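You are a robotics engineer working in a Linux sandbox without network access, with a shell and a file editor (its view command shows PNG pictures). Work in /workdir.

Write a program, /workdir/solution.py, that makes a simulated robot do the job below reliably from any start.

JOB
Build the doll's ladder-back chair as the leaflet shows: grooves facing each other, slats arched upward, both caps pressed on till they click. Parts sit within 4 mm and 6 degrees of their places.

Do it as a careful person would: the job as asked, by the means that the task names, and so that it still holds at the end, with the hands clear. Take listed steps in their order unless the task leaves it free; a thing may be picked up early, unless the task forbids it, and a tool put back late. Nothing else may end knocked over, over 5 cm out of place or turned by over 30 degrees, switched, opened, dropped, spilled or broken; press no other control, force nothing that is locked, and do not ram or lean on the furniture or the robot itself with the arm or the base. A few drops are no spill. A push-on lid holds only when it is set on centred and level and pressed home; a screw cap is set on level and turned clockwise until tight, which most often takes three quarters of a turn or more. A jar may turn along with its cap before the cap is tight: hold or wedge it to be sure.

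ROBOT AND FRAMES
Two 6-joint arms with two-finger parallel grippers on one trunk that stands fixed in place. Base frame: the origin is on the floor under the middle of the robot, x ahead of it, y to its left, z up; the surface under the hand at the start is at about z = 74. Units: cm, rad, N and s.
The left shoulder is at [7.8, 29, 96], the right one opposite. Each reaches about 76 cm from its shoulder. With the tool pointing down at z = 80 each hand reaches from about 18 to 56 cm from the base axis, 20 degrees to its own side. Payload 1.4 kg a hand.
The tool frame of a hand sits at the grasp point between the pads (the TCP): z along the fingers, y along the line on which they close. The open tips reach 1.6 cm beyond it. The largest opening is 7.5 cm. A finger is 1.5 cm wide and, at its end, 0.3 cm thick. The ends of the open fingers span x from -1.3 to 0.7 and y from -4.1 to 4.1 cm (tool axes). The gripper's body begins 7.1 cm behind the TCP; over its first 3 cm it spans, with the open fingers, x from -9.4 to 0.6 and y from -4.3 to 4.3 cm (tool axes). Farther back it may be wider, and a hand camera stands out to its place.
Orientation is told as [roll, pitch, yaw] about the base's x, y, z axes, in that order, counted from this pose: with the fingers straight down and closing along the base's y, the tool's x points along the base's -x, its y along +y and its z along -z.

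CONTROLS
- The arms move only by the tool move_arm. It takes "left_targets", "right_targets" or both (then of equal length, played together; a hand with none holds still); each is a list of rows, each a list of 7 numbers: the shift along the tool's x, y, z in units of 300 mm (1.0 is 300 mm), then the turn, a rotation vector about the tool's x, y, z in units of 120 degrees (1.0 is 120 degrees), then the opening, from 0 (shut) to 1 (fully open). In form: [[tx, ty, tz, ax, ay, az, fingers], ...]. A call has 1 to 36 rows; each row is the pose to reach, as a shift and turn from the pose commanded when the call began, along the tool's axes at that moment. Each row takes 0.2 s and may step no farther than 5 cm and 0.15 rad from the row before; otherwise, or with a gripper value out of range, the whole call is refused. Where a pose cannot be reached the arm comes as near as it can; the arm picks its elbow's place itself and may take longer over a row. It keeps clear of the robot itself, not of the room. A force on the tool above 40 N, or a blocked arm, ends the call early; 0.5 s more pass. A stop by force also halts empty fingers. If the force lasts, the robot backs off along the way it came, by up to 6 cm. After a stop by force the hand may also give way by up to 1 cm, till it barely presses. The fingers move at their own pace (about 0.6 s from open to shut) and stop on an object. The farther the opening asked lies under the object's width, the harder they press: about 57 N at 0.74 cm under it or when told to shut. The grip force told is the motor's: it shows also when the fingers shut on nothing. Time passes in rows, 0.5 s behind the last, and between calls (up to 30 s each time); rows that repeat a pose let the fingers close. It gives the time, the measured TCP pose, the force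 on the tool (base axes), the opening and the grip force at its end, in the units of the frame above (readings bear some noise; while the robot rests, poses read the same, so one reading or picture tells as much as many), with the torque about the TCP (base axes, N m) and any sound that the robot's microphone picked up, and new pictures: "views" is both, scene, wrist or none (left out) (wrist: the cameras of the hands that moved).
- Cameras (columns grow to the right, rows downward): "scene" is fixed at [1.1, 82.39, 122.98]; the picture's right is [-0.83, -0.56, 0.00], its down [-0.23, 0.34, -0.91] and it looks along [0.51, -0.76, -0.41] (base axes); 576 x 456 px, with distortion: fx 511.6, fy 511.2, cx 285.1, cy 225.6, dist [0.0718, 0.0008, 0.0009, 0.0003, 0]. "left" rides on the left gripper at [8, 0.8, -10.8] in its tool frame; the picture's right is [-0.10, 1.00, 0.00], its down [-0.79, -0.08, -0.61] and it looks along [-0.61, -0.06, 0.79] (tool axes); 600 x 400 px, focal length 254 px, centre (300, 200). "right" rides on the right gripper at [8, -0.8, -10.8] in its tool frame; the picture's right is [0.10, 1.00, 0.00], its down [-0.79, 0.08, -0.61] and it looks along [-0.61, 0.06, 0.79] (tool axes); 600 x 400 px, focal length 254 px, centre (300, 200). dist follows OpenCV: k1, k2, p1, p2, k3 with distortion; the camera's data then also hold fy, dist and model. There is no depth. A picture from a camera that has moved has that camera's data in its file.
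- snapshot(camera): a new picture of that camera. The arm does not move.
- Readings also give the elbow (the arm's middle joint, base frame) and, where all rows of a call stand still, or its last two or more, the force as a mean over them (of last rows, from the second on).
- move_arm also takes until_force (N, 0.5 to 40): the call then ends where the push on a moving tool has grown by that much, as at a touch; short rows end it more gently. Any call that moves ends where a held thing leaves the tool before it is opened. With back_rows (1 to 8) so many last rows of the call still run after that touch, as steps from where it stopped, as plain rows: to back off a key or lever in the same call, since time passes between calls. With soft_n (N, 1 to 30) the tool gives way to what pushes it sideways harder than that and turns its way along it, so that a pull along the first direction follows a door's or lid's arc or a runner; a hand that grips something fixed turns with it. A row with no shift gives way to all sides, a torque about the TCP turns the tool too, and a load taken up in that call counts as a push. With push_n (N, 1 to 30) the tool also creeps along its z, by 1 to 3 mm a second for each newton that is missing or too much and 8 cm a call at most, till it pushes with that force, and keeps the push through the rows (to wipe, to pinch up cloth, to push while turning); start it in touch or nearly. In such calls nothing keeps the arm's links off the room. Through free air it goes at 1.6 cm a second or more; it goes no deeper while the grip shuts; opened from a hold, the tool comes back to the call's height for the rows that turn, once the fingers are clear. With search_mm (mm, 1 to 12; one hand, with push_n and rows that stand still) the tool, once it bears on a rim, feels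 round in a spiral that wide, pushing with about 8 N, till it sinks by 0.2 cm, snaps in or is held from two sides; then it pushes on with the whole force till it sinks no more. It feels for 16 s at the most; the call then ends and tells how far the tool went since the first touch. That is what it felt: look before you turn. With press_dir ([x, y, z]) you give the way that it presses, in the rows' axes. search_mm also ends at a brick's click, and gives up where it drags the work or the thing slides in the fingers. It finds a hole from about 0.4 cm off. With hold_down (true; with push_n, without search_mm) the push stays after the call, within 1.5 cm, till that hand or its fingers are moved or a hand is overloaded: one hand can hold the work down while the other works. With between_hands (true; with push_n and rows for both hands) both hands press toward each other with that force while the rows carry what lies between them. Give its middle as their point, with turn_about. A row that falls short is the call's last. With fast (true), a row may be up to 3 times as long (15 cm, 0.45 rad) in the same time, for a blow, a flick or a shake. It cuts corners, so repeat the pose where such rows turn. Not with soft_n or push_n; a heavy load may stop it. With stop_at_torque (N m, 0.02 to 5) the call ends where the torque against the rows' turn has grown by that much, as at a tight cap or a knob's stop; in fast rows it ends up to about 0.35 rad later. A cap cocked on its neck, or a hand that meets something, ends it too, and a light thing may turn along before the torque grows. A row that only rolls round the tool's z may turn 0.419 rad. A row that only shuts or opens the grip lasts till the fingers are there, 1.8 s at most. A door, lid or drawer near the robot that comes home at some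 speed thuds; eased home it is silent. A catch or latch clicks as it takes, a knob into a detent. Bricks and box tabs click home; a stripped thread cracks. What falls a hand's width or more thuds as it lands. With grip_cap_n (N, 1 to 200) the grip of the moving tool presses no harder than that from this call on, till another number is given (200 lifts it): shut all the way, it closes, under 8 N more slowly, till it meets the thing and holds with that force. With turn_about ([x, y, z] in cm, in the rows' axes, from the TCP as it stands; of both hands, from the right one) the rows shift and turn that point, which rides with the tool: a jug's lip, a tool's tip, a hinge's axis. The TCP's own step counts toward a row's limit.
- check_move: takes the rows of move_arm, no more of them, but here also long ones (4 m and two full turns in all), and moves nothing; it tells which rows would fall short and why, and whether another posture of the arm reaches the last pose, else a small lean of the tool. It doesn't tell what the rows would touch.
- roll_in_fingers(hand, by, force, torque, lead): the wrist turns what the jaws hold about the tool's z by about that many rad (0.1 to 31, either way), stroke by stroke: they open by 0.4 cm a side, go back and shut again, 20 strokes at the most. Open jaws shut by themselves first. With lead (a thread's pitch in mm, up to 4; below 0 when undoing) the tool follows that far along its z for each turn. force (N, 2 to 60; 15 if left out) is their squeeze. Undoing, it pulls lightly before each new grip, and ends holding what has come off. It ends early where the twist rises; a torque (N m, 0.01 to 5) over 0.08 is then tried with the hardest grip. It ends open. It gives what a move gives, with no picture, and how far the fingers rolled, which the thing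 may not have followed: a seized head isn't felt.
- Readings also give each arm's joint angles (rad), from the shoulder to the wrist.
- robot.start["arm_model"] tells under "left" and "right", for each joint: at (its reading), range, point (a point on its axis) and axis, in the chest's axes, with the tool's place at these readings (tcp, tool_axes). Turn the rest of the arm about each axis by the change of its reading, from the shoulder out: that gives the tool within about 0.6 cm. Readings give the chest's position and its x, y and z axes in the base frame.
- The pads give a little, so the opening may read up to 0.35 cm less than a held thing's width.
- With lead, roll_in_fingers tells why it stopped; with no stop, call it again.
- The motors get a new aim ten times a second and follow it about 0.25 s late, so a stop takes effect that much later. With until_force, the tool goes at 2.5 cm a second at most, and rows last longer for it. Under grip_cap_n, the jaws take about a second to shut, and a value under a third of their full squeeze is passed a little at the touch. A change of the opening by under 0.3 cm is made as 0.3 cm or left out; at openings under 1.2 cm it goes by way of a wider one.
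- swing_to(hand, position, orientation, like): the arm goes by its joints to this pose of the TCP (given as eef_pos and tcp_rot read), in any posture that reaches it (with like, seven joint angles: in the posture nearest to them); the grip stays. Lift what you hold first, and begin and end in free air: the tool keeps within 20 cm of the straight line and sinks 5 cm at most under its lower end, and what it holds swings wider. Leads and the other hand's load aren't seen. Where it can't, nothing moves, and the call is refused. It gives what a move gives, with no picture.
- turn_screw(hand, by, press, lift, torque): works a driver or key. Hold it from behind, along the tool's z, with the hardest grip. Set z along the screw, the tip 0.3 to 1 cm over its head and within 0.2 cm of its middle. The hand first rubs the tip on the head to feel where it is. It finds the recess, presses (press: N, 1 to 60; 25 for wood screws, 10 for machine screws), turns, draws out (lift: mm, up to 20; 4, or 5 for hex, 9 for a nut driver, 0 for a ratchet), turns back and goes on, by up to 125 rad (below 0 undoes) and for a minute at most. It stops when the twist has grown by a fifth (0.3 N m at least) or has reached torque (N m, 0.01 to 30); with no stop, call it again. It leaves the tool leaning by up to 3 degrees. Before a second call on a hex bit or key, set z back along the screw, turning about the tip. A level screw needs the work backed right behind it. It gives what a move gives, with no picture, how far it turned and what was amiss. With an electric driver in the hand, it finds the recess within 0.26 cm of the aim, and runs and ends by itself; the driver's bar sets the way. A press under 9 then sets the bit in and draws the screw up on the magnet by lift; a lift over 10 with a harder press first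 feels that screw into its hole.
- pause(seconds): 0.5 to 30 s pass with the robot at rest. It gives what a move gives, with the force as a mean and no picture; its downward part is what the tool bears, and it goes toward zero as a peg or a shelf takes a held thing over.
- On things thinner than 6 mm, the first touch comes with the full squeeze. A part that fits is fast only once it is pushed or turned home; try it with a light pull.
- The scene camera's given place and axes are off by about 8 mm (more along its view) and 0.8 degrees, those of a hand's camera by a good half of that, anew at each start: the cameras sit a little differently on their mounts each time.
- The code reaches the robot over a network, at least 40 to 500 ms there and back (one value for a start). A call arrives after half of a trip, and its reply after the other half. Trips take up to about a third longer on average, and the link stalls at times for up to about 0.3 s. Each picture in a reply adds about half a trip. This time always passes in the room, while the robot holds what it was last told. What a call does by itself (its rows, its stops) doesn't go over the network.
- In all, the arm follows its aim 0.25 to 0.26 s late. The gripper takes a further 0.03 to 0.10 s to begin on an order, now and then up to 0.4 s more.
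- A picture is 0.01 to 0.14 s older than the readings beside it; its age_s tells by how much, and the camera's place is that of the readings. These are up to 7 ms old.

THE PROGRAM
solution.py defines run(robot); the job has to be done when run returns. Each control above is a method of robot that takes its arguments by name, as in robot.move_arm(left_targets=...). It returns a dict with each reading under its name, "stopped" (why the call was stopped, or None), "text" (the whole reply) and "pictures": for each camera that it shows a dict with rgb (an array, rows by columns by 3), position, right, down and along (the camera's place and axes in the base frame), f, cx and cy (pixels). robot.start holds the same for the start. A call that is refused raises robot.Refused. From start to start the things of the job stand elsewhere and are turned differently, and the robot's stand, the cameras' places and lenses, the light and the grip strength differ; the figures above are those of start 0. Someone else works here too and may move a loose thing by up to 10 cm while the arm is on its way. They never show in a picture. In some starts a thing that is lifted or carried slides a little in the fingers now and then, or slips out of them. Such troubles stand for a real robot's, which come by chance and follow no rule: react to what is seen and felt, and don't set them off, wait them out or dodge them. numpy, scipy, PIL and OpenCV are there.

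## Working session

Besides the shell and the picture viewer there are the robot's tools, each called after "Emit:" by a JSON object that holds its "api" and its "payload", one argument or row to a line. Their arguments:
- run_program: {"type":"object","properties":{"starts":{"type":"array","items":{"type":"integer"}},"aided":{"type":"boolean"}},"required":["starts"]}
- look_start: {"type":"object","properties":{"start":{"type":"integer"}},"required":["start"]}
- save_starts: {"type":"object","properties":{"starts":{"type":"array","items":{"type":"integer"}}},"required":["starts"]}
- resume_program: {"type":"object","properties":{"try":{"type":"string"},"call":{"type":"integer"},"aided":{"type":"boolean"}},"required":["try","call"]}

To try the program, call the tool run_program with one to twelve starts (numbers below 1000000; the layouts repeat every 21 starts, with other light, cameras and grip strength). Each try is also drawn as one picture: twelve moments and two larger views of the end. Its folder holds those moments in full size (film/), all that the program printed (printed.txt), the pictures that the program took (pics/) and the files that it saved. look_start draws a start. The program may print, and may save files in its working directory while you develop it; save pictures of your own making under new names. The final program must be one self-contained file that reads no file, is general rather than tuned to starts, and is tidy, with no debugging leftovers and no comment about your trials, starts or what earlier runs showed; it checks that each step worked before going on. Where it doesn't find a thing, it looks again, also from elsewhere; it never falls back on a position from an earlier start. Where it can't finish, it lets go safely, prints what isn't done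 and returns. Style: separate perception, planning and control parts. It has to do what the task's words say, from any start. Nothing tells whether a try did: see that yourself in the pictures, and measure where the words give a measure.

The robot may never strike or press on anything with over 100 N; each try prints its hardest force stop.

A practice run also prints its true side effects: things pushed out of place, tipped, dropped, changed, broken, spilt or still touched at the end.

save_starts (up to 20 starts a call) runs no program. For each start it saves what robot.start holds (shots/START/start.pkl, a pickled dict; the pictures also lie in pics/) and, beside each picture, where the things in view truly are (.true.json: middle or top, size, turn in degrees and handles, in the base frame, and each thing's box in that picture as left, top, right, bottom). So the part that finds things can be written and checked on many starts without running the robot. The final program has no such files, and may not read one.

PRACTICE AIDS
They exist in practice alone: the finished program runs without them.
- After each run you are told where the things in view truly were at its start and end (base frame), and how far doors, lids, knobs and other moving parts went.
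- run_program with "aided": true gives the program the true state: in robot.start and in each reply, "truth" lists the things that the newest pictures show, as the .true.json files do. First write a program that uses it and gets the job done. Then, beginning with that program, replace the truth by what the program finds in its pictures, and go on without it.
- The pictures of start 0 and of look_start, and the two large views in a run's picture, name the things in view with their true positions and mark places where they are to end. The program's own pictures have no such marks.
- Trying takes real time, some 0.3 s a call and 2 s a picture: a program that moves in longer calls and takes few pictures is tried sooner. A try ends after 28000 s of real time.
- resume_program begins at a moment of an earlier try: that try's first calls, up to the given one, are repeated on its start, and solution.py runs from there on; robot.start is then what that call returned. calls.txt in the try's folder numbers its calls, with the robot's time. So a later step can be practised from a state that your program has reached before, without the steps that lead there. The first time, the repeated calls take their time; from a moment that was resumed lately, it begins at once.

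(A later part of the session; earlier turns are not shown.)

```bash
cd /workdir; cat src/p6_job.py; cat dev/wrap.py dev/build.sh dev/ed.py
```

```text
# =============================================================================
# The job
# =============================================================================

class Builder(Handler):
    """Carries out the leaflet's steps and checks each of them."""

    PATIENCE = 8            # setbacks with one part before it gives up

    def __init__(self, robot):
        super().__init__(robot)
        self.done, self.clicked = [], []

    def to_do(self):
        """The parts that are not yet done, in the leaflet's order; of like ones, any that is under way comes first."""
        scene = self.scene
        return [part for parts in (scene.posts, scene.slats, scene.caps, [scene.pad])
                for part in sorted(parts, key=lambda part: (not part.held, not scene.fitted([part]), part.parent is not None))
                if part not in self.done]

    def sits(self, part, near=0.3, square=4.0):
        """Whether a part is seen in its place, within a distance and an angle."""
        distance, angle = self.scene.misfit(part)
        DBG('sits', part.kind, distance, angle, part.kind == 'slat' and self.scene.bite(part), *self.scene.report)
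        return distance < near and angle < square and (part.kind != 'slat' or self.scene.bite(part) > 0.1)

    def withdraw(self, arm, way):
        """Takes an opened hand away from the chair and looks how that stands."""
        scene = self.scene
        arm.glide(shift(*way) @ arm.tcp, 1.2)
        scene.put(self.frame, None, on_table(self.frame.world), flat(0.4, 3))
        for post in scene.fitted(scene.posts):
            scene.jolt(post)
        return self.look()

    def fit_post(self, post):
        inside, places = bool(self.scene.fitted([post])), [place for _, place in self.scene.places(post)]
        arm, number = self.take(post, places, 3.0)
        place = places[number]
        mating = Mating(post, (0, 0, 0), pose(place[:3, :3], 0), self.frame, place[:3, 3] + TENON * Z)
        if not inside:
            self.offer(arm, mating, 35)
            self.engage(arm, [mating], 0.3)
        for force in (2, 5, 9, 14):
            arm.press(post.position, (mating.tool(z=-TENON), -force * Z))
            self.observe(arm, 1.0)
            DBG('seat', mating.offset, arm.force)
            if mating.offset[2] < 0.12 - TENON:
                break
        if mating.offset[2] > -TENON / 2:
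            raise Trouble('the post jams in its socket')
        self.let_go(arm, self.frame, place, spread(0.02, 0.02, 0.2, 0.7, 0.7, 1.5), 2.8)
        if post in self.withdraw(arm, 8.5 * Z) or not self.sits(post):
            raise Trouble('the post is not home in its socket')

    def face_chair(self):
        """Brings the right hand's camera square before the chair's back."""
        back = apply(self.frame.world, [apply(rung, (x, -1, 2)) for rung in RUNGS for x in (-2.5, 2.5)])
        self.reach(self.arms['right'], self.planner.viewpoint('right', back, 25, heading(self.frame.world[:3, 0])), 0.0)
        return back

    def fit_slat(self, slat):
        scene = self.scene
        if not scene.fitted([slat]):
            self.thread_slat(slat)
        for _ in range(3):
            self.face_chair()
            slat.known = False
            self.look()
            if scene.choose(slat, scene.in_grooves(slat))[0] < scene.FAIR_MATCH:
                scene.forget(slat)
                raise Trouble('the slat is not in the grooves')
            if self.sits(slat):
                return
            self.push_home(slat, slat_band(0)[1] * Z)
        raise Trouble('the slat sticks in the grooves')

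    def thread_slat(self, slat):
        """Enters a slat's ends into the grooves, one after the other, and slides it down as far as the hand can follow."""
        scene, rung = self.scene, self.scene.places(slat)[0][1]
        arm, number = self.take(slat, [GROOVES_TOP @ way for way in EITHER_WAY], 2.0)
        way = EITHER_WAY[number]
        ahead = int(np.sign((way @ inverse(slat.T))[0, 2]))
        matings = []
        for m in (ahead, -ahead):
            post, = (post for post in scene.posts if post.T[0, 3] * m > 0)
            matings.append(Mating(slat, apply(way, m * SLAT_OUTER * X), turn(Y, 6 * ahead) @ way, post, (0.44, 0, POST_TOP)))
        sliding = Mating(slat, (0, 0, 0), way, self.frame, GROOVES_TOP[:3, 3])
        self.offer(arm, matings[0], 25)
        for _ in range(5):
            self.engage(arm, matings, leeway=0.26)
            obstacles = self.planner.obstacles(arm.side, False)
            depths = np.linspace(1.0, GROOVES_TOP[2, 3] - rung[2, 3], 30)
            depth = max([1.0, *itertools.takewhile(lambda d: self.planner.clearance(arm.side, sliding.tool(z=-d), obstacles) > 1.3, depths)])
            arm.glide(sliding.tool(z=-1.0))
            arm.glide(sliding.tool(z=-depth))
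            self.observe(arm, 1.0)
            DBG('slid', depth, sliding.offset, scene.bite(slat), arm.force)
            if scene.bite(slat) > 0.13:
                self.let_go(arm, self.frame, rung @ way, spread(0.05, 0.05, 0.1, 0.7, 0.7, 0.7), 1.6)
                slat.known = False
                self.withdraw(arm, (depth + 1.5) * Z)
                slat.known = True
                return
            arm.glide(sliding.tool(z=2.0))
            self.verify(arm, 1.0)
        raise Trouble('an end of the slat keeps missing its groove')

    def push_home(self, part, point, beyond=np.zeros(3)):
        """Sets the shut fingertips on a part in the chair, pushes it down and draws it toward its place, or a little beyond."""
        host, place = self.scene.places(part)[0]
        part.known = False
        choice = self.planner.transfer(part, pokes_at(point), [host.world @ place])
        part.known = True
        if choice is None:
            raise Trouble(f'no hand gets at the {part.kind}')
        arm, poke = self.arms[choice[0]], choice[1]
        DBG('poke', arm.side, tw(poke.T))
        if self.approach(arm, part, poke):
            start, home = part.world @ poke.T, raised(host.world @ place @ poke.T, -0.3)
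            down = raised(start, home[2, 3] - start[2, 3])
            arm.glide(down, 0.3)
            arm.press(apply(down, 1.6 * Z), (down, -2 * Z), (pose(down[:3, :3], home[:3, 3] + beyond), -2 * Z))
            self.scene.put(part, host, place, spread(0.1, 0.1, 0.2, 3, 2, 2))
            self.withdraw(arm, start[:3, 3] + 3 * Z - arm.tcp[:3, 3])

    def fit_cap(self, cap):
        inside, places = bool(self.scene.fitted([cap])), self.scene.places(cap)
        if inside and cap.parent in self.clicked:
            return
        arm, number = self.take(cap, [post.T @ place for post, place in places], 2.0)
        post, place = places[number]
        if not inside:
            mating = Mating(cap, (0, 0, 0), turn(Z, heading((post.T @ place)[:3, 0])), post, PIN_TOP * Z)
            self.offer(arm, mating, 15)
            self.engage(arm, [mating])
        try:
            self.press_cap(arm, post, self.scene.places(post)[0][1] @ place)
        finally:
            if arm.load:
                self.let_go(arm, post, place, spread(0.03, 0.03, 0.1, 1, 1))
        if cap in self.withdraw(arm, 4 * Z):
            raise Trouble('the cap is not on its pin')
        if post not in self.clicked:
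            raise Trouble('the cap has yet to be pressed home')

    def press_cap(self, arm, post, home):
        """Presses the cap in hand straight down, ever harder till it clicks. One that is held from the side is only set on."""
        cap, arm.clicked = arm.load, False
        for force in (4, 9, 13, 16, 19, 22, 26, 30) if held_from_above(cap) else [1]:
            goal = on_table(self.frame.world) @ home @ inverse(cap.T)
            arm.press(cap.position, (goal, -force * Z))
            if arm.clicked:
                self.clicked.append(post)
                break
            self.observe(arm, 1.0)
            DBG('press', force, cap.seen_from(post)[:3, 3], arm.force, tilt(cap.seen_from(post)), tilt(post.world), tilt(self.frame.world))
        arm.press(cap.position, (goal, 0 * Z))

    def fit_pad(self, pad):
        if not self.scene.fitted([pad]):
            self.lay_in_pad(pad)
        for _ in range(3):
            self.scene.loosen(pad, spread(0.1, 0.1, 0.2, 3, 2, 2))
            if pad in self.examine():
                raise Trouble('the pad is not in the seat')
            if self.sits(pad, 0.25, 3.5):
                return
            self.push_home(pad, PAD_TOP * Z, -0.9 * self.frame.world[:3, 1])
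        raise Trouble('the pad does not lie flat in the seat')

    def lay_in_pad(self, pad):
        """Sets the pad's front edge into the recess, with the hand leaning away from the chair's back, and lets it sink in."""
        front, lean = (0, RECESS_Y[0] + 0.3, SEAT_Z), turn(X, 15)
        arm, number = self.take(pad, [shift(*front) @ lean @ shift(y=PAD_Y) @ way for way in EITHER_WAY], 2.0)
        way = EITHER_WAY[number]
        mating = Mating(pad, apply(way, -PAD_Y * Y), lean @ way, self.frame, front)
        self.offer(arm, mating, 40)
        self.engage(arm, [mating], 0.2)
        arm.glide(mating.tool(y=-0.45, z=-0.4), 0.15)
        self.let_go(arm, self.frame, SEAT @ way, spread(0.05, 0.1, 0.2, 4, 1, 1), 0.8)
        self.withdraw(arm, -4 * arm.tcp[:3, 2])

    def examine(self):
        """Looks the chair over from two sides, with the hands off it. Returns the things that are not where they should be."""
        self.watch(self.arms['right'], self.face_chair(), 30)
        return self.look()

    def inspect(self):
        for part in self.done:
            self.scene.loosen(part, loose(0.1, 1))
        astray = self.examine()
        for part in self.done:
            if part in astray or (part.kind != 'cap' and not self.sits(part, 0.4, 6.0)):
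                self.done.remove(part)
                raise Trouble(f'the {part.kind} has left its place')

    def back_off(self, empty_hands):
        """After a setback: lifts the hands clear and, if so told, lays down what they hold."""
        for arm in self.arms.values():
            if arm.load is self.frame:
                self.set_down(arm, on_table(self.frame.world))
            elif self.planner.clearance(arm.side, arm.tcp, self.planner.obstacles(arm.side, False), loaded=True) < 3.0:
                arm.glide(raised(arm.tcp, 4), 1.0)
            if arm.load and empty_hands:
                self.lay_down(arm)

    def work(self):
        """Goes on from wherever the job stands till it is finished."""
        scene = self.scene
        steps = {'post': self.fit_post, 'slat': self.fit_slat, 'cap': self.fit_cap, 'pad': self.fit_pad}
        self.survey(scene.boards + [self.frame] + self.to_do())
        while self.to_do():
            part = self.to_do()[0]
            for thing in (self.frame, part):
                if not thing.known:
                    raise Trouble(f'the {thing.kind} is nowhere to be seen')
            steps[part.kind](part)
            self.done.append(part)
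        self.inspect()

    def leave(self):
        """Lets go of everything and takes the hands away."""
        for _ in range(3):
            try:
                self.back_off(True)
                for arm in self.arms.values():
                    self.rest(arm)
                return
            except Trouble as trouble:
                print(f'Setback: {trouble}.')

    def build(self):
        self.scene.calibrate()
        setbacks = []           # for each setback, how many parts were done by then
        while (stuck := setbacks.count(len(self.done))) < self.PATIENCE:
            try:
                self.planner.whim = 2.0 * max(0, stuck - 1)
                if setbacks:
                    self.back_off(stuck == self.PATIENCE // 2)
                self.work()
                break
            except Trouble as trouble:
                DBG('TROUBLE', trouble)
                print(f'Setback: {trouble}.')
                setbacks.append(len(self.done))
        self.leave()
        print('Not done: ' + ', '.join(part.kind for part in self.to_do()) + '.' if self.to_do() else 'The chair is built.')


def run(robot):
    Builder(robot).build()


# ---- development wrapper
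import pickle, time, traceback, re, os
np.set_printoptions(precision=2, suppress=True, linewidth=200)
def tw(T):
    t=to_twist(T); t[3:]=np.degrees(t[3:]); return t
def dump_state(b):
    sc=b.scene; idx=lambda n: None if n is None else (sc.nodes.index(n) if n in sc.nodes else 'keep')
    return dict(cov=sc.covariance.astype(np.float64), nodes=[(idx(n.parent),n.T,n.known) for n in sc.nodes],
        hands={h:(x.read.T,x.width) for h,x in sc.hands.items()}, arms={h:(a.aim,a.opening,a.lead.copy()) for h,a in b.arms.items()},
        extra={k:v for k,v in vars(b).items() if isinstance(v,(int,float,np.ndarray))}, done=[sc.nodes.index(n) for n in getattr(b,'done',[])])
def load_state(b,s):
    sc=b.scene; sc.covariance=s['cov'].copy(); sc.views={}
    for n,(p,T,k) in zip(sc.nodes,s['nodes']):
        if p!='keep': n.parent=None if p is None else sc.nodes[p]
        n.T,n.known=T,k
    for h,(T,w) in s['hands'].items(): sc.hands[h].read.T=T; sc.hands[h].open_to(w)
    for h,(aim,o,l) in s['arms'].items(): b.arms[h].aim,b.arms[h].opening,b.arms[h].lead=aim,o,l.copy()
    vars(b).update(s['extra']); b.done=[sc.nodes[i] for i in s['done']]
class Rec:
    def __init__(self,robot):
        self.robot=robot; self.start=robot.start; self.Refused=robot.Refused; self.log=[dict(name='start',r=robot.start,state=None)]; self.b=None
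    def __getattr__(self,name):
        def f(**kw):
            if self.b: self.log[-1]['state']=dump_state(self.b)
            r=getattr(self.robot,name)(**kw)
            self.log.append(dict(name=name,kw=kw,r=r,state=None,stack=[x.name for x in traceback.extract_stack() if x.filename==f.__code__.co_filename][1:-1]))
            odd=[x for x in r['text'].split('\n') if not re.match(r'(time_s|left_|right_|chest|taken|stops so far|\w+ joints allow|truth)',x)]
            if odd: DBG('   ',' | '.join(odd)[:300])
            return r
        return f
REC=None
def DBG(*a): print('[%d]'%(len(REC.log)-1 if REC else 0),*[round(x,2) if isinstance(x,float) else x for x in a],file=open('dbg.txt','a'))
_init=Builder.__init__
def _init2(self,robot):
    _init(self,robot); robot.b=self
Builder.__init__=_init2
def resumed(robot,run,call):
    log=pickle.load(open(f'/workdir/runs/{run}/log.pkl','rb')); now=robot.start
    robot.start=log[0]['r']; b=Builder(robot); load_state(b,log[call]['state']); robot.log=log[:call+1]
    for l in robot.log[1:]: l['r'].pop('pictures',0)
    return b
_run=globals().get('run')
def run(robot):
    global REC
    REC=Rec(robot); t0=time.time()
    try: (globals().get('main') or _run)(REC)
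    except Exception: DBG(traceback.format_exc()); print(traceback.format_exc()[-200:])
    finally:
        if REC.b: REC.log[-1]['state']=dump_state(REC.b)
        pickle.dump(REC.log,open('log.pkl','wb')); print('calls',len(REC.log),'pics',sum(l['name']=='snapshot' for l in REC.log),'wall %.0f cpu %.0f'%(time.time()-t0,time.process_time()))
#!/bin/bash
# build.sh            -> clean;  build.sh dev [experiment] -> with recorder
cd /workdir
if [ "$1" = dev ]; then cat src/p*.py dev/wrap.py $2 > solution.py; else cat src/p*.py | grep -v '#DEV' | grep -v '^ *DBG(' > solution.py; fi
python -m py_compile solution.py && wc -l solution.py
def sub(path, old, new, count=1):
    path='/workdir/src/'+path if '/' not in path else path
    s=open(path).read(); assert s.count(old)>=1, (path, old[:60]); assert count!=1 or s.count(old)==1,(path,'multi',old[:60]); open(path,'w').write(s.replace(old,new))
def block(path, start, end, new):
    path='/workdir/src/'+path if '/' not in path else path
    s=open(path).read(); assert s.count(start)==1,(path,start,s.count(start)); a=s.index(start); b=s.index(end,a+1) if end else len(s); open(path,'w').write(s[:a]+new+s[b:])
```

```bash
cd /workdir; cat src/p2b_scene.py
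```

```text
# One way in which a kind of thing can rest, and how its tint then stands out. `probes` are pairs of points
# inside and outside it, tried at each of `yaws` every `step` cm; `rests` are the poses that look alike to them.
Pattern = namedtuple('Pattern', 'tint probes yaws step rests doubt')


def border_probes(long, wide, z, margin, count):
    """Pairs of points just inside and just outside a level rectangle."""
    pairs = []
    for m, along in itertools.product((-1, 1), np.linspace(-0.7, 0.7, count)):
        pairs.append([(m * (long + out), along * wide, z) for out in (-margin, margin)])
        pairs.append([(along * long, m * (wide + out), z) for out in (-margin, margin)])
    return np.array(pairs)


def strip_probes(middle, aside, beyond):
    """Pairs of points on the middle line of a strip, and beside it or beyond its ends."""
    pairs = [(point, point + m * aside) for point in middle for m in (-1, 1)]
    return np.array(pairs + [(middle[0], middle[0] - beyond), (middle[-1], middle[-1] + beyond)])


def turned(step, rest=np.eye(4), span=360):
    return [turn(Z, yaw) @ rest for yaw in range(0, span, step)]


def post_pattern(slope, doubt):
    """A post that lies, or leans on something, with either end down."""
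    axis = shift(z=POST_HALF + 7 * np.sin(np.radians(slope))) @ turn(Y, 90 - slope)
    rests = [axis @ turn(X, flip) @ shift(z=-PIN_TOP / 2) @ roll for flip in (0, 180) for roll in turned(90)]
    probes = apply(axis, strip_probes(np.linspace(-6.5, 6.5, 8)[:, None] * Z, 1.9 * Y, 2.5 * Z))
    return Pattern('wood', probes, range(0, 360 if slope else 180, 6), 0.7, rests, doubt)


def patterns_for(kind):
    askew = spread(0.5, 0.5, 0.4, 7, 7, 7)
    if kind == 'board':
        return [Pattern('board', border_probes(12.25, 12.25, BOARD_TOP, 1.6, 5), range(0, 90, 6), 1.2, turned(90), flat(1, 4))]
    if kind == 'frame':
        return [Pattern('wood', border_probes(4.7, 4.7, SEAT_Z, 1.4, 4), range(0, 90, 15), 1.0, turned(30), flat(1.6, 9))]
    if kind == 'pad':
        return [Pattern('pad', border_probes(PAD_X, PAD_Y, 1.3, 1.0, 3), range(0, 180, 15), 0.8, turned(45, span=180), flat(0.7, 12))]
    if kind == 'cap':
        rests = [np.eye(4)] + turned(45, shift(-1.25, 0, COLLAR_RADIUS) @ turn(Y, 86))
        return [Pattern('wood', np.stack([circle(0.3, 1.2, 10), circle(2.0, 1.2, 10)], 1), [0], 0.4, rests, flat(0.5, 15))]
    if kind == 'post':
        return [post_pattern(slope, askew) for slope in (0, 12, 25, 38, 52)]
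    xs = np.linspace(-3.3, 3.3, 7)
    middle, lying = np.c_[xs, 0 * xs, slat_band(xs).mean(0)], shift(0, -1.8, 0.2) @ turn(X, -90)
    return [Pattern('wood', strip_probes(apply(rest, middle), 1.3 * rest[:3, 2], 1.4 * X), range(0, span, 12), 0.5, [rest], askew)
            for rest, span in ((lying, 360), (np.eye(4), 180))]


class Scene(Tracker):
    """The things of the job: where they are, and how to find them when they are not known."""

    def __init__(self, start):
        super().__init__(start)
        post, slat, cap = post_shape(), slat_shape(), CapShape()
        racks = [(-5, y) for y in (7, 0, -7)]
        self.frame, self.pad = self._new('frame', frame_shape()), self._new('pad', pad_shape())
        self.posts = [self._new('post', post) for _ in range(2)]
        self.slats = [self._new('slat', slat) for _ in racks]
        self.caps = [self._new('cap', cap) for _ in range(2)]
        self.boards = [self._new('board', board_shape((6, 6), racks)), self._new('board', board_shape((-6, 6), []))]
        self.holders = {'post': [(board, shift(x, 6, BOARD_TOP) @ turn(Z, -90)) for board, x in zip(self.boards[::-1], (-6, 6))],
                        'slat': [(self.boards[0], shift(*rack, BOARD_TOP)) for rack in racks]}
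        for part, holder in zip(self.posts + self.slats, self.holders['post'] + self.holders['slat']):
            part.parent, part.T = holder
            self.loosen(part, spread(0.04, 0.04, 0.03, 1 if part.kind == 'slat' else 0.3, 0.3, 0.7))
        self.decoys = []        # places that looked like a part from afar but not from close by

    def _new(self, kind, shape):
        self.things.append(self.add(Node(kind, shape=shape), spread()))
        return self.things[-1]

    def known(self):
        return [thing for thing in self.things if thing.known]

    def family(self, head):
        """A thing and all that rides on it."""
        return [thing for thing in self.things if head in thing.lineage]

    def fitted(self, parts):
        """Those of the parts that are in the chair, the lowest first."""
        return sorted((part for part in parts if self.frame in part.lineage), key=lambda part: part.position[2])

    def forget(self, head):
        for thing in self.family(head):
            thing.known = False
        head.parent, head.T = None, head.world

    def distrust(self, part):
        """Notes that a loose part was not to be had where it seemed to be."""
        if not part.held:
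            self.decoys.append(part.centre)
            self.forget(part)

    def ground(self, points):
        """The height of the table or board under each point."""
        height = np.full(np.shape(points)[:-1], TABLE_Z)
        for board in self.boards:
            if board.known:
                over = (np.abs(apply(inverse(board.world), points)[..., :2]) < (12, 12.5)).all(-1)
                height = np.where(over, TABLE_Z + BOARD_TOP, height)
        return height

    def vacant(self, part, places):
        """Those of the places (host and pose in it) that no other part of this kind takes up."""
        others = [thing for thing in self.known() if thing.kind == part.kind and thing is not part]
        return [(host, T) for host, T in places
                if host.known and not any(other.parent is host and gap(other.T, T)[0] < 2.5 for other in others)]

    def places(self, part):
        """Where a part may go in the chair as it stands: pairs of a host and a pose in it."""
        if part.kind == 'post':
            places = self.vacant(part, [(self.frame, socket) for socket in SOCKETS])
        elif part.kind == 'cap':
            places = self.vacant(part, [(post, T) for post in self.fitted(self.posts) for T in turned(20, ON_PIN)])
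        else:
            place = RUNGS[(self.fitted(self.slats) + [part]).index(part)] if part.kind == 'slat' else SEAT
            places = [(self.frame, place @ way) for way in EITHER_WAY]
        if self.fitted([part]):
            return [min(places, key=lambda place: np.dot(gap(place[0].world @ place[1], part.world), (100, 1)))]
        return places

    def misfit(self, part):
        """How far, and by what angle, a part in the chair is from its place."""
        (host, place), centre = self.places(part)[0], part.shape.centre
        T = inverse(place) @ part.seen_from(host)
        return np.linalg.norm(apply(T, centre) - centre), tilt(T) if part.kind == 'cap' else gap(T, np.eye(4))[1]

    def in_grooves(self, slat):
        """The poses at which a slat could have come to rest between the posts."""
        (frame, lowest), doubt = self.places(slat)[0], spread(0.1, 0.1, 0.3, 1, 1.5, 1)
        return [(frame, raised(lowest, height), doubt) for height in np.arange(0, GROOVES_TOP[2, 3] - lowest[2, 3] - 0.4, 0.7)]

    def _niches(self, part):
        """The holders, and the places in the chair, that a lost part could have fallen into."""
        holders = [(host, T @ roll, spread(0.6, 0.15, 0.4, 5, 7, 4)) for host, T in self.vacant(part, self.holders.get(part.kind, []))
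                   for roll in turned(90 if part.kind == 'post' else 360)]
        if part.kind == 'slat':
            return holders + (self.in_grooves(part) if len(self.fitted(self.posts)) == 2 and self.frame.known else [])
        if part.kind in ('post', 'cap') and self.frame.known:
            return holders + [(host, T, spread(0.1, 0.1, 0.4, 3, 3, 3)) for host, T in self.places(part)]
        return holders

    def _unexplained(self, view):
        """The pixels that show neither a hand nor a thing that is known."""
        mask = np.zeros(view.image.shape[:2], np.uint8)
        to_camera = inverse(view.camera.world)
        for node in self.blockers():
            for solid in node.shape.solids if node.kind != 'board' else ():
                points = apply(node.world, solid)
                if apply(to_camera, points)[:, 2].min() > 1:
                    cv2.fillConvexPoly(mask, cv2.convexHull(view.project(points)[0].round().astype(np.int32)), 1)
        return cv2.dilate(mask, np.ones((5, 5))) == 0

    def _spots(self, thing, step, within):
        """Points on all that a thing could rest on, up to some distance from where it was last."""
        spots = corners(np.arange(26, 68, step), np.arange(-62, 62, step), [TABLE_Z])
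        spots = spots[np.linalg.norm(spots[:, :2] - thing.centre[:2], axis=1) < within]
        spots[:, 2] = self.ground(spots)
        if thing.kind == 'board':
            return spots[spots[:, 2] == TABLE_Z]
        on_seat = (np.linalg.norm(spots - self.frame.position, axis=1) < 5) & self.frame.known
        return np.vstack([spots, spots[on_seat] + (SEAT_Z + RECESS_Z) / 2 * Z])

    def _sightings(self, views, pattern, spots):
        """The spots at which a pattern stands out in the views, each with how clearly."""
        tints = {view: np.where(self._unexplained(view), view.tints[pattern.tint], np.nan) for view in views}

        def contrasts(view, points):
            pixels, shown = view.project(points)
            values = np.where(shown, tints[view][view.index(pixels)], np.nan)
            return np.tanh(1.5 * (values[..., 0] - values[..., 1]))

        scores = []
        for yaw in pattern.yaws:
            contrast = np.hstack([contrasts(view, spots[:, None, None] + apply(turn(Z, yaw), pattern.probes)) for view in views])
            scores.append(np.nansum(contrast, 1) / np.maximum(np.isfinite(contrast).sum(1) + 1, 0.7 * len(pattern.probes)))
        scores, sightings = np.array(scores), []
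        while scores.size and scores.max() > 0.3 and len(sightings) < 4:
            k, best = np.unravel_index(scores.argmax(), scores.shape)
            close = np.linalg.norm(spots - spots[best], axis=1) < np.abs(pattern.probes[..., :2]).max()
            middle = spots[close & (scores[k] > 0.95 * scores[k, best])].mean(0)
            sightings.append((scores[k, best], shift(*middle[:2], spots[best, 2]) @ turn(Z, pattern.yaws[k])))
            scores[:, close] = 0
        return sightings

    def choose(self, thing, options):
        """Fits a thing from each of some supposed places (arguments of `put`) and keeps the best. Gives its match."""
        before, views, family, outcomes = self.save(), list(self.views.values()), self.family(thing), []
        for number, option in enumerate(options):
            self.restore(before)
            self.put(thing, *option)
            for member in family:
                member.known = True
            for view in sorted(views, key=lambda view: np.linalg.norm(view.camera.position - thing.position)):
                self.fit([view], family)
            outcomes.append((self.evidence(views, family), -number, self.save()))
        _, number, state = max(outcomes)
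        self.restore(state)
        matches = [self.match([view], member) for view in views for member in family]
        matches = [match for match in matches if match is not None]
        return (np.mean(matches) + min(matches)) / 2 if matches else 0.0, -number

    def gauge(self, part):
        """Finds how a part sits in the fingers, however far it may have slid down in them."""
        tool, before = part.parent, self.save()
        outcomes = []
        for drop in np.arange(0, self.overhang(part), 0.9):
            self.restore(before)
            part.T = inverse(tool.world) @ raised(part.world, -drop)
            self.jolt(part, 4)
            self.fit(self.views.values(), [part])
            outcomes.append(((self.match(self.views.values(), part) or 0.0) + 0.04 * (drop == 0), -drop, self.save()))
        DBG('gauge', np.array([outcome[0] for outcome in outcomes]))
        self.restore(max(outcomes)[2] if max(outcomes)[0] > self.SURE_MATCH else before)

    @staticmethod
    def overhang(part):
        """How far a held part could slide down before it left the fingers."""
        return max(part.vertices[:, 2].max() - apply(part.parent.world, 1.6 * Z)[2], 0.5)

    def bite(self, slat):
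        """How deep the ends of a slat reach into the grooves, at the least."""
        ends = apply(slat.world, [(m * SLAT_OUTER, 0, SLAT_HEIGHT / 2) for m in (-1, 1)])
        return min(POST_HALF - apply(inverse(post.world), ends)[:, 0].min() for post in self.posts)

    def _rest_at(self, thing, T, pattern):
        """Tries each way of resting at a place, and again round the best one. Gives the match."""
        match, number = self.choose(thing, [(None, T @ rest, pattern.doubt, T) for rest in pattern.rests])
        if match > self.FAIR_MATCH / 2:
            T = thing.world @ inverse(pattern.rests[number])
            match, _ = self.choose(thing, [(None, T @ rest, pattern.doubt, T) for rest in pattern.rests])
        return match

    def find(self, thing, within=np.inf, least=Tracker.SURE_MATCH):
        """Looks for a thing in the current views, up to some distance from where it was last."""
        self.forget(thing)
        before, outcomes = self.save(), [(least, self.save())]
        views = list(self.views.values())
        groups = [[view] for view in views] if thing.kind in ('board', 'frame') else [views]
        sightings = [(score, T, pattern) for pattern in patterns_for(thing.kind) for group in groups
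                     for score, T in self._sightings(group, pattern, self._spots(thing, pattern.step, within))]
        for score, T, pattern in [(0, None, None)] + sorted(sightings, key=lambda sighting: -sighting[0])[:6]:
            self.restore(before)
            if pattern:
                match = self._rest_at(thing, T, pattern)
            else:
                match = self.choose(thing, self._niches(thing))[0] if self._niches(thing) else 0.0
            match -= 0.1 * any(np.linalg.norm(thing.centre - decoy) < 2 for decoy in self.decoys)
            if match > 0.3: DBG('   try', thing.kind, score, match, thing.centre, tilt(thing.world))  #DEV
            outcomes.append((match, self.save()))
            if match > self.CLEAR_MATCH:
                break
        self.restore(max(outcomes, key=lambda outcome: outcome[0])[1])
        return thing.known
```

```bash
cd /workdir; cat src/p2_perception.py
```

```text
# =============================================================================
# Perception
# =============================================================================

def spread(x=0.0, y=0.0, z=0.0, roll=0.0, pitch=0.0, yaw=0.0):
    """Standard deviations of a pose."""
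    return np.r_[x, y, z, np.radians([roll, pitch, yaw])] + 1e-4


def loose(distance, angle):
    return spread(distance, distance, distance, angle, angle, angle)


def flat(distance, angle):
    return spread(distance, distance, yaw=angle)


def read_pose(reply, side):
    rotation = Rotation.from_euler('xyz', reply[side + '_tcp_rot']).as_matrix()
    return pose(rotation, reply[side + '_eef_pos']) @ FINGERS_DOWN


def camera_pose(picture):
    axes = np.array([picture['right'], picture['down'], picture['along']]).T
    return from_twist(to_twist(pose(axes, picture['position'])))


class Node:
    """A pose that rides on another node's, perhaps with a shape."""

    def __init__(self, kind, parent=None, T=np.eye(4), shape=None):
        self.kind, self.parent, self.T, self.shape = kind, parent, T, shape
        self.slot = None        # its six rows in the scene's covariance
        self.known = False      # whether its pose is believed at present

    @property
    def world(self):
        return self.T if self.parent is None else self.parent.world @ self.T

    @property
    def position(self):
        return self.world[:3, 3]

    @property
    def centre(self):
        return apply(self.world, self.shape.centre)

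    @property
    def vertices(self):
        return apply(self.world, self.shape.vertices)

    @property
    def lineage(self):
        return [self] + (self.parent.lineage if self.parent else [])

    @property
    def held(self):
        return any(node.kind == 'tool' for node in self.lineage)

    def seen_from(self, other):
        return inverse(other.world) @ self.world


class Hand:
    """A gripper: its pose as read, a steady and a drifting error on that, and its camera."""

    def __init__(self, start, side):
        self.read = Node('reading', None, read_pose(start, side))
        self.bias = Node('bias', self.read)
        self.tcp = Node('tool', self.bias)
        self.mount = inverse(self.read.T) @ camera_pose(start['pictures'][side])
        self.camera = Node('camera', self.tcp, self.mount)
        self.fingers = [Node('finger', self.tcp, shape=finger_shape(m)) for m in (-1, 1)]
        self.palm = Node('palm', self.tcp, shape=palm_shape(self.mount))
        self.open_to(start[side + '_width'])

    def open_to(self, width):
        self.width = width
        for m, finger in zip((-1, 1), self.fingers):
            finger.T = shift(y=m * width / 2)


class View:
    """One picture of a hand's camera."""

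    DIRECTIONS = 12

    def __init__(self, picture, camera):
        self.image = np.asarray(picture['rgb'], np.float32)
        self.camera, self.focal = camera, picture['f']
        self.middle = np.array([picture['cx'], picture['cy']]) - 0.5
        self.size = np.array(self.image.shape[1::-1])

    def project(self, points):
        """Pixels of the points, and which of them lie in the picture."""
        local = apply(inverse(self.camera.world), points)
        pixels = local[..., :2] / np.maximum(local[..., 2:], 0.1) * self.focal + self.middle
        return pixels, (local[..., 2] > 2) & ((pixels > 3) & (pixels < self.size - 4)).all(-1)

    def index(self, pixels):
        whole = np.clip(pixels + 0.5, 0, self.size - 1).astype(int)
        return whole[..., 1], whole[..., 0]

    @cached_property
    def tints(self):
        """Maps in which the wooden parts, the boards and the pad stand out, whatever the light."""
        red, green, blue = np.log(cv2.GaussianBlur(self.image, (0, 0), 1.0) + 4).transpose(2, 0, 1)
        return {'wood': (red - green) / 0.2, 'board': (green - red) / 0.12, 'pad': (blue - green) / 0.18}

    @cached_property
    def edge_distance(self):
        """For each direction, how far each pixel is from an edge that runs that way."""
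        image = cv2.GaussianBlur(np.log(self.image + 25), (0, 0), 0.8)
        slopes = [cv2.Sobel(image, -1, *order) / 8 for order in ((1, 0), (0, 1))]
        channel = (slopes[0] ** 2 + slopes[1] ** 2).argmax(2)[..., None]
        gx, gy = [np.take_along_axis(slope, channel, 2)[..., 0] for slope in slopes]
        edges = cv2.Canny((gx * 1e4).astype(np.int16), (gy * 1e4).astype(np.int16), 170, 340, L2gradient=True) > 0
        angle = np.arctan2(gy, gx)
        masks = [edges & (np.abs(np.sin(angle - k * np.pi / self.DIRECTIONS)) < 0.33) for k in range(self.DIRECTIONS)]
        return np.array([cv2.distanceTransform((~mask).astype(np.uint8), cv2.DIST_L2, 3) for mask in masks])

    def edges_across(self, pixels, normals, reach):
        """Offsets and strengths of the edges met along each normal."""
        steps = np.arange(-reach - 1, reach + 1.01, 0.5)
        lanes = []
        for aside in (-1, 0, 1):
            starts = pixels + aside * normals[:, ::-1] * (1, -1)
            grid = (starts[:, None] + steps[:, None] * normals[:, None]).astype(np.float32)
            lanes.append(cv2.remap(self.image, grid, None, cv2.INTER_CUBIC, borderMode=cv2.BORDER_REPLICATE))
        profile = sum(lanes) / 3
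        slope = np.linalg.norm(profile[:, 2:] - profile[:, :-2], axis=2)
        askew = np.linalg.norm(lanes[2] - lanes[0], axis=2)[:, 2:-2] / 2
        before, here, after = slope[:, :-2], slope[:, 1:-1], slope[:, 2:]
        offsets = steps[2:-2] + 0.25 * np.clip((after - before) / np.maximum(2 * here - before - after, 1e-6), -1, 1)
        contrast = (here / (np.linalg.norm(profile[:, 2:-2], axis=2) + 30)) ** 2
        is_edge = (here > before) & (here >= after) & (askew < 0.55 * here)
        return offsets, np.where(is_edge, contrast / (contrast + 0.08 ** 2), 0)


class Trace:
    """The visible part of a thing's outline, where it is expected in a view."""

    def __init__(self, view, thing, blockers):
        self.view, self.thing = view, thing
        world, eye = thing.world, view.camera.position
        local, steps, edge = thing.shape.outline(apply(inverse(world), eye))
        points = apply(world, local)
        pixels, shown = view.project(points)
        along = view.project(apply(world, local + steps))[0] - pixels
        length = np.linalg.norm(along, axis=1)
        keep = np.flatnonzero(shown & (length > 0.05))
        keep = keep[~hidden(eye, points[keep], blockers)]
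        self.points, self.pixels, self.edge = points[keep], pixels[keep], edge[keep]
        self.normals = along[keep, ::-1] * (-1, 1) / length[keep, None]
        self.weights = np.minimum(length[keep] / 2, 1)
        # Errors along one edge are alike, so a long edge counts for less than its length.
        self.votes = self.weights / (1 + np.bincount(self.edge, self.weights)[self.edge] / 15)
        angles = np.arctan2(self.normals[:, 1], self.normals[:, 0])
        self.directions = np.round(angles / np.pi * View.DIRECTIONS).astype(int) % View.DIRECTIONS

    def jacobian(self, toward, size):
        """How far the pixels move along `toward` for a change in each pose of the scene."""
        camera = self.view.camera.world
        local = apply(inverse(camera), self.points)
        toward = np.broadcast_to(toward, self.pixels.shape)
        pull = np.c_[toward, -(toward * local[:, :2]).sum(1) / local[:, 2]] * self.view.focal / local[:, 2:]
        pull = pull @ camera[:3, :3].T
        J = np.zeros((len(pull), size))
        for sign, nodes in ((1, self.thing.lineage), (-1, self.view.camera.lineage)):
            for node in nodes:
                if node.slot is not None:
                    W = node.world
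                    J[:, node.slot] += sign * np.c_[pull @ W[:3, :3], np.cross(self.points - W[:3, 3], pull) @ W[:3, :3]]
        return J

    def confirmed(self):
        """How much of the outline has an edge of the picture on it."""
        if not len(self.pixels):
            return 0.0
        offsets, strengths = self.view.edges_across(self.pixels, self.normals, 2)
        return nearest_edges(offsets, strengths, 0.0, 0.7)[1] @ self.weights


def hidden(eye, points, blockers):
    result = np.zeros(len(points), bool)
    rays = points - eye
    rays /= np.linalg.norm(rays, axis=1, keepdims=True)
    for node in blockers:
        near = np.linalg.norm(np.cross(rays, node.centre - eye), axis=1) < node.shape.radius + 0.3
        near = np.flatnonzero(near & ~result)
        if len(near):
            to_local = inverse(node.world)
            grow = 0.15 if node.kind in ('finger', 'palm') else -0.02
            result[near] = node.shape.hides(apply(to_local, eye), apply(to_local, points[near]), grow)
    return result


def nearest_edges(offsets, strengths, expected, blur):
    """The offset of the edge near each expected one, and how sure it is that there is one."""
    votes = strengths * np.exp(-0.5 * ((offsets - np.reshape(expected, (-1, 1))) / blur) ** 2)
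    total = votes.sum(1)
    return (votes * offsets).sum(1) / (total + 1e-9), total / (total + 0.15)


class Tracker:
    """A Kalman filter over the poses of hands, cameras and things, fed by edges in pictures."""

    DRIFT = loose(0.45, 1.0)
    FAIR_MATCH, SURE_MATCH, CLEAR_MATCH = 0.33, 0.5, 0.62
    ENOUGH_OUTLINE = 12.0

    def __init__(self, start):
        self.nodes, self.things = [], []
        self.covariance = np.zeros((0, 0))
        self.random = np.random.default_rng(0)
        self.hands = {side: Hand(start, side) for side in SIDES}
        self.views = {side: View(start['pictures'][side], self.hands[side].camera) for side in SIDES}
        for hand in self.hands.values():
            self.add(hand.bias, loose(0.4, 2.5))
            self.add(hand.tcp, self.DRIFT)
            self.add(hand.camera, loose(0.35, 0.3))

    def add(self, node, doubt):
        node.slot = slice(6 * len(self.nodes), 6 * len(self.nodes) + 6)
        self.nodes.append(node)
        self.covariance = np.pad(self.covariance, (0, 6))
        self.loosen(node, doubt)
        return node

    def put(self, node, parent, T, doubt, frame=None):
        """Gives a node a new pose and forgets what was known of the old one."""
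        node.parent, node.T, node.known = parent, T, True
        self.covariance[node.slot, :] = self.covariance[:, node.slot] = 0
        self.loosen(node, doubt, frame)

    def loosen(self, node, doubt, frame=None):
        """Allows that a node has moved, along and about the axes of `frame` (its own if none)."""
        F = np.eye(4) if frame is None else inverse(node.world) @ frame
        A = np.kron(np.eye(2), F[:3, :3])
        A[:3, 3:] = np.cross(F[:3, 3], F[:3, :3].T).T
        self.covariance[node.slot, node.slot] += A * doubt ** 2 @ A.T

    @staticmethod
    def play(thing):
        """How a held thing can shift in the fingers; where they press on two flat faces, only along these."""
        flat_on = thing.kind in ('post', 'pad') or (thing.kind == 'slat' and abs(thing.T[1, 1]) > 0.9)
        return spread(x=0.15, z=0.15, pitch=2.5) if flat_on else spread(0.15, 0.05, 0.15, 0.7, 2.5, 0.7)

    def hold(self, thing, hand, T):
        """Notes that a hand has taken a thing."""
        self.put(thing, hand.tcp, T, loose(0.012, 0.15), hand.tcp.world)
        self.jolt(thing, 2)

    def jolt(self, thing, hard=1.0):
        """Allows that a thing has moved in the ways that its hold leaves open."""
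        if thing.parent is None:
            self.loosen(thing, hard * flat(0.3, 2.5), shift(*thing.centre))
        elif thing.parent.kind == 'tool':
            self.loosen(thing, hard * self.play(thing) / 2, thing.parent.world)
        else:
            self.loosen(thing, min(hard, 1.0) * loose(0.02, 0.6))

    def save(self):
        return self.covariance.copy(), [(node.parent, node.T, node.known) for node in self.nodes]

    def restore(self, saved):
        self.covariance = saved[0].copy()
        for node, state in zip(self.nodes, saved[1]):
            node.parent, node.T, node.known = state

    def follow(self, reply, moved):
        """Takes in the readings after a hand has moved; older pictures no longer hold."""
        self.views = {}
        for side, hand in self.hands.items():
            now = read_pose(reply, side)
            distance, angle = gap(hand.read.T, now)
            kept = np.exp(-(0.2 * (side == moved) + distance + angle / 3) / 40)
            hand.read.T, hand.tcp.T = now, from_twist(kept * to_twist(hand.tcp.T))
            self.covariance[hand.tcp.slot, :] *= kept
            self.covariance[:, hand.tcp.slot] *= kept
            self.loosen(hand.tcp, self.DRIFT * np.sqrt(1 - kept ** 2))
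            hand.open_to(reply[side + '_width'])

    def see(self, side, picture):
        self.views[side] = View(picture, self.hands[side].camera)

    def blockers(self):
        grippers = [node for hand in self.hands.values() for node in hand.fingers + [hand.palm]]
        return grippers + [thing for thing in self.things if thing.known]

    def traces(self, views, things, blockers=None):
        blockers = self.blockers() if blockers is None else blockers
        traces = [Trace(view, thing, blockers) for view in views for thing in things]
        return [trace for trace in traces if len(trace.points)]

    def match(self, views, thing):
        """The share of a thing's outline that the views confirm; None if too little of it shows."""
        traces = self.traces(views, [thing])
        length = sum(trace.weights.sum() for trace in traces)
        return sum(trace.confirmed() for trace in traces) / length if length > self.ENOUGH_OUTLINE else None

    def evidence(self, views, things):
        """Grows with the outline that the views confirm and shrinks with the outline that they don't."""
        return sum(trace.confirmed() - 0.4 * trace.weights.sum() for trace in self.traces(views, things))

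    def _root(self):
        values, vectors = np.linalg.eigh(self.covariance)
        return vectors * np.sqrt(np.maximum(values, 0))

    def _nudge(self, change):
        for node in self.nodes:
            node.T = node.T @ from_twist(change[node.slot])

    def _search(self, traces, root):
        """Tries many likely changes and returns the one that lays the outlines best on edges."""
        weights = np.concatenate([trace.votes for trace in traces])
        chosen = np.sort(self.random.choice(len(weights), 260, p=weights / weights.sum()))
        moves = np.stack([np.vstack([t.jacobian(axis, len(root)) for t in traces])[chosen] @ root for axis in np.eye(2)], 1)
        squares, modes = np.linalg.eigh(np.tensordot(moves, moves, ((0, 1), (0, 1))) / len(chosen))
        modes, sizes = modes.T[squares > 0.36], np.sqrt(squares[squares > 0.36])
        if not len(sizes):
            return np.zeros(len(root))
        moves = (moves @ modes.T).reshape(-1, len(sizes)).T
        pixels = np.vstack([trace.pixels for trace in traces])[chosen]
        directions = np.concatenate([trace.directions for trace in traces])[chosen]
        views = list(dict.fromkeys(trace.view for trace in traces))
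        which = np.concatenate([np.full(len(t.points), views.index(t.view)) for t in traces])[chosen]
        maps = np.array([view.edge_distance for view in views])
        trials = self.random.normal(size=(3000, len(sizes))) * self.random.uniform(0.3, 1.3, (3000, 1))
        for blur in np.geomspace(np.clip(sizes.max() / 2, 1.5, 6), 1.2, 8 if sizes.max() > 3 else 4):
            rows, columns = views[0].index(pixels + (trials @ moves).reshape(len(trials), -1, 2))
            scores = (1 / (1 + (maps[which, directions, rows, columns] / blur) ** 2)).mean(1)
            best = trials[np.argsort(0.003 * (trials ** 2).sum(1) - scores)[:80]]
            scatter = self.random.normal(size=(12 * len(best), len(sizes))) / np.hypot(2 * sizes / blur, 2)
            trials = np.vstack([best, np.repeat(best, 12, 0) + scatter])
        return best[0] @ modes

    def fit(self, views, things, blockers=None):
        """Updates all poses from the outlines of these things in these views."""
        traces, root = self.traces(views, things, blockers), self._root()
        if sum(trace.weights.sum() for trace in traces) < self.ENOUGH_OUTLINE:
            return
        change = self._search(traces, root)
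        self._nudge(root @ change)
        information = prior = np.eye(len(root))
        for blur in (1.6, 1.0, 0.7):
            traces = self.traces(views, things, blockers)
            if not traces:
                break
            J = np.vstack([trace.jacobian(trace.normals, len(root)) for trace in traces]) @ root
            found = [t.view.edges_across(t.pixels, t.normals, np.ceil(3 * blur)) for t in traces]
            offsets, strengths = (np.vstack(part) for part in zip(*found))
            weights = np.concatenate([trace.votes for trace in traces])
            step = np.zeros(len(root))
            for _ in range(6):
                misses, sure = nearest_edges(offsets, strengths, J @ step, blur)
                weighted = J.T * (weights * sure / (1.3 * blur) ** 2)
                information = prior + weighted @ J
                step = np.linalg.solve(information, weighted @ misses - change)
            change += step
            self._nudge(root @ step)
        self.covariance = root @ np.linalg.solve(information, root.T)

    def _attempt(self, view, group, surprise):
        """Fits a group, allowing for so much unforeseen motion. Gives the matches of those things that show."""
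        self.loosen(view.camera.parent, surprise / 3 * self.DRIFT)
        for thing in {node for member in group for node in member.lineage if node.shape}:
            self.jolt(thing, surprise)
        self.fit([view], group)
        matches = {thing: self.match([view], thing) for thing in group}
        return {thing: match for thing, match in matches.items() if match is not None}

    def _confirm(self, view, group):
        """Fits those things of a group that a view bears out, and gives the matches of all that show."""
        before = self.save()
        matches, best = self._attempt(view, group, 0), self.save()
        for surprise in (3, 6):
            worst = min(matches.values(), default=1.0)
            if worst < self.SURE_MATCH:
                evidence = self.evidence([view], group)
                self.restore(before)
                wider = self._attempt(view, group, surprise)
                if min(wider.values(), default=0.0) > max(self.SURE_MATCH, worst + 0.1) and self.evidence([view], group) > evidence:
                    DBG('surprise', surprise, [(t.kind, round(matches.get(t, 0), 2), round(m, 2)) for t, m in wider.items()])
                    matches, best = wider, self.save()
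                self.restore(best)
        self.report += [thing.kind[:2] + (view is self.views.get('left') and 'L' or 'R') + '%02d' % (100 * m) for thing, m in matches.items()]  #DEV
        rest = [thing for thing in group if matches.get(thing, 1.0) >= self.FAIR_MATCH]
        if len(rest) < len(group):
            self.restore(before)
            matches.update(self._confirm(view, rest) if rest else {})
        return matches

    def track(self, things):
        """Fits the things in the current views, the clearest first. Returns those that are not where they should be."""
        groups, matches = {}, {}
        for trace in self.traces(self.views.values(), things):
            groups.setdefault((trace.view, trace.thing.lineage[-1]), {})[trace.thing] = trace.weights.sum()
        self.report = []  #DEV
        for (view, _), group in sorted(groups.items(), key=lambda item: -sum(item[1].values())):
            for thing, match in self._confirm(view, list(group)).items():
                matches.setdefault(thing, []).append(match)
        return {thing for thing, found in matches.items()
                if max(found) < self.SURE_MATCH and min(found) + max(found) < self.FAIR_MATCH + self.SURE_MATCH}

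    def calibrate(self):
        """Finds how each camera sits on its hand, from the fingers in its picture."""
        for side, view in self.views.items():
            self.fit([view], self.hands[side].fingers, blockers=[])
```

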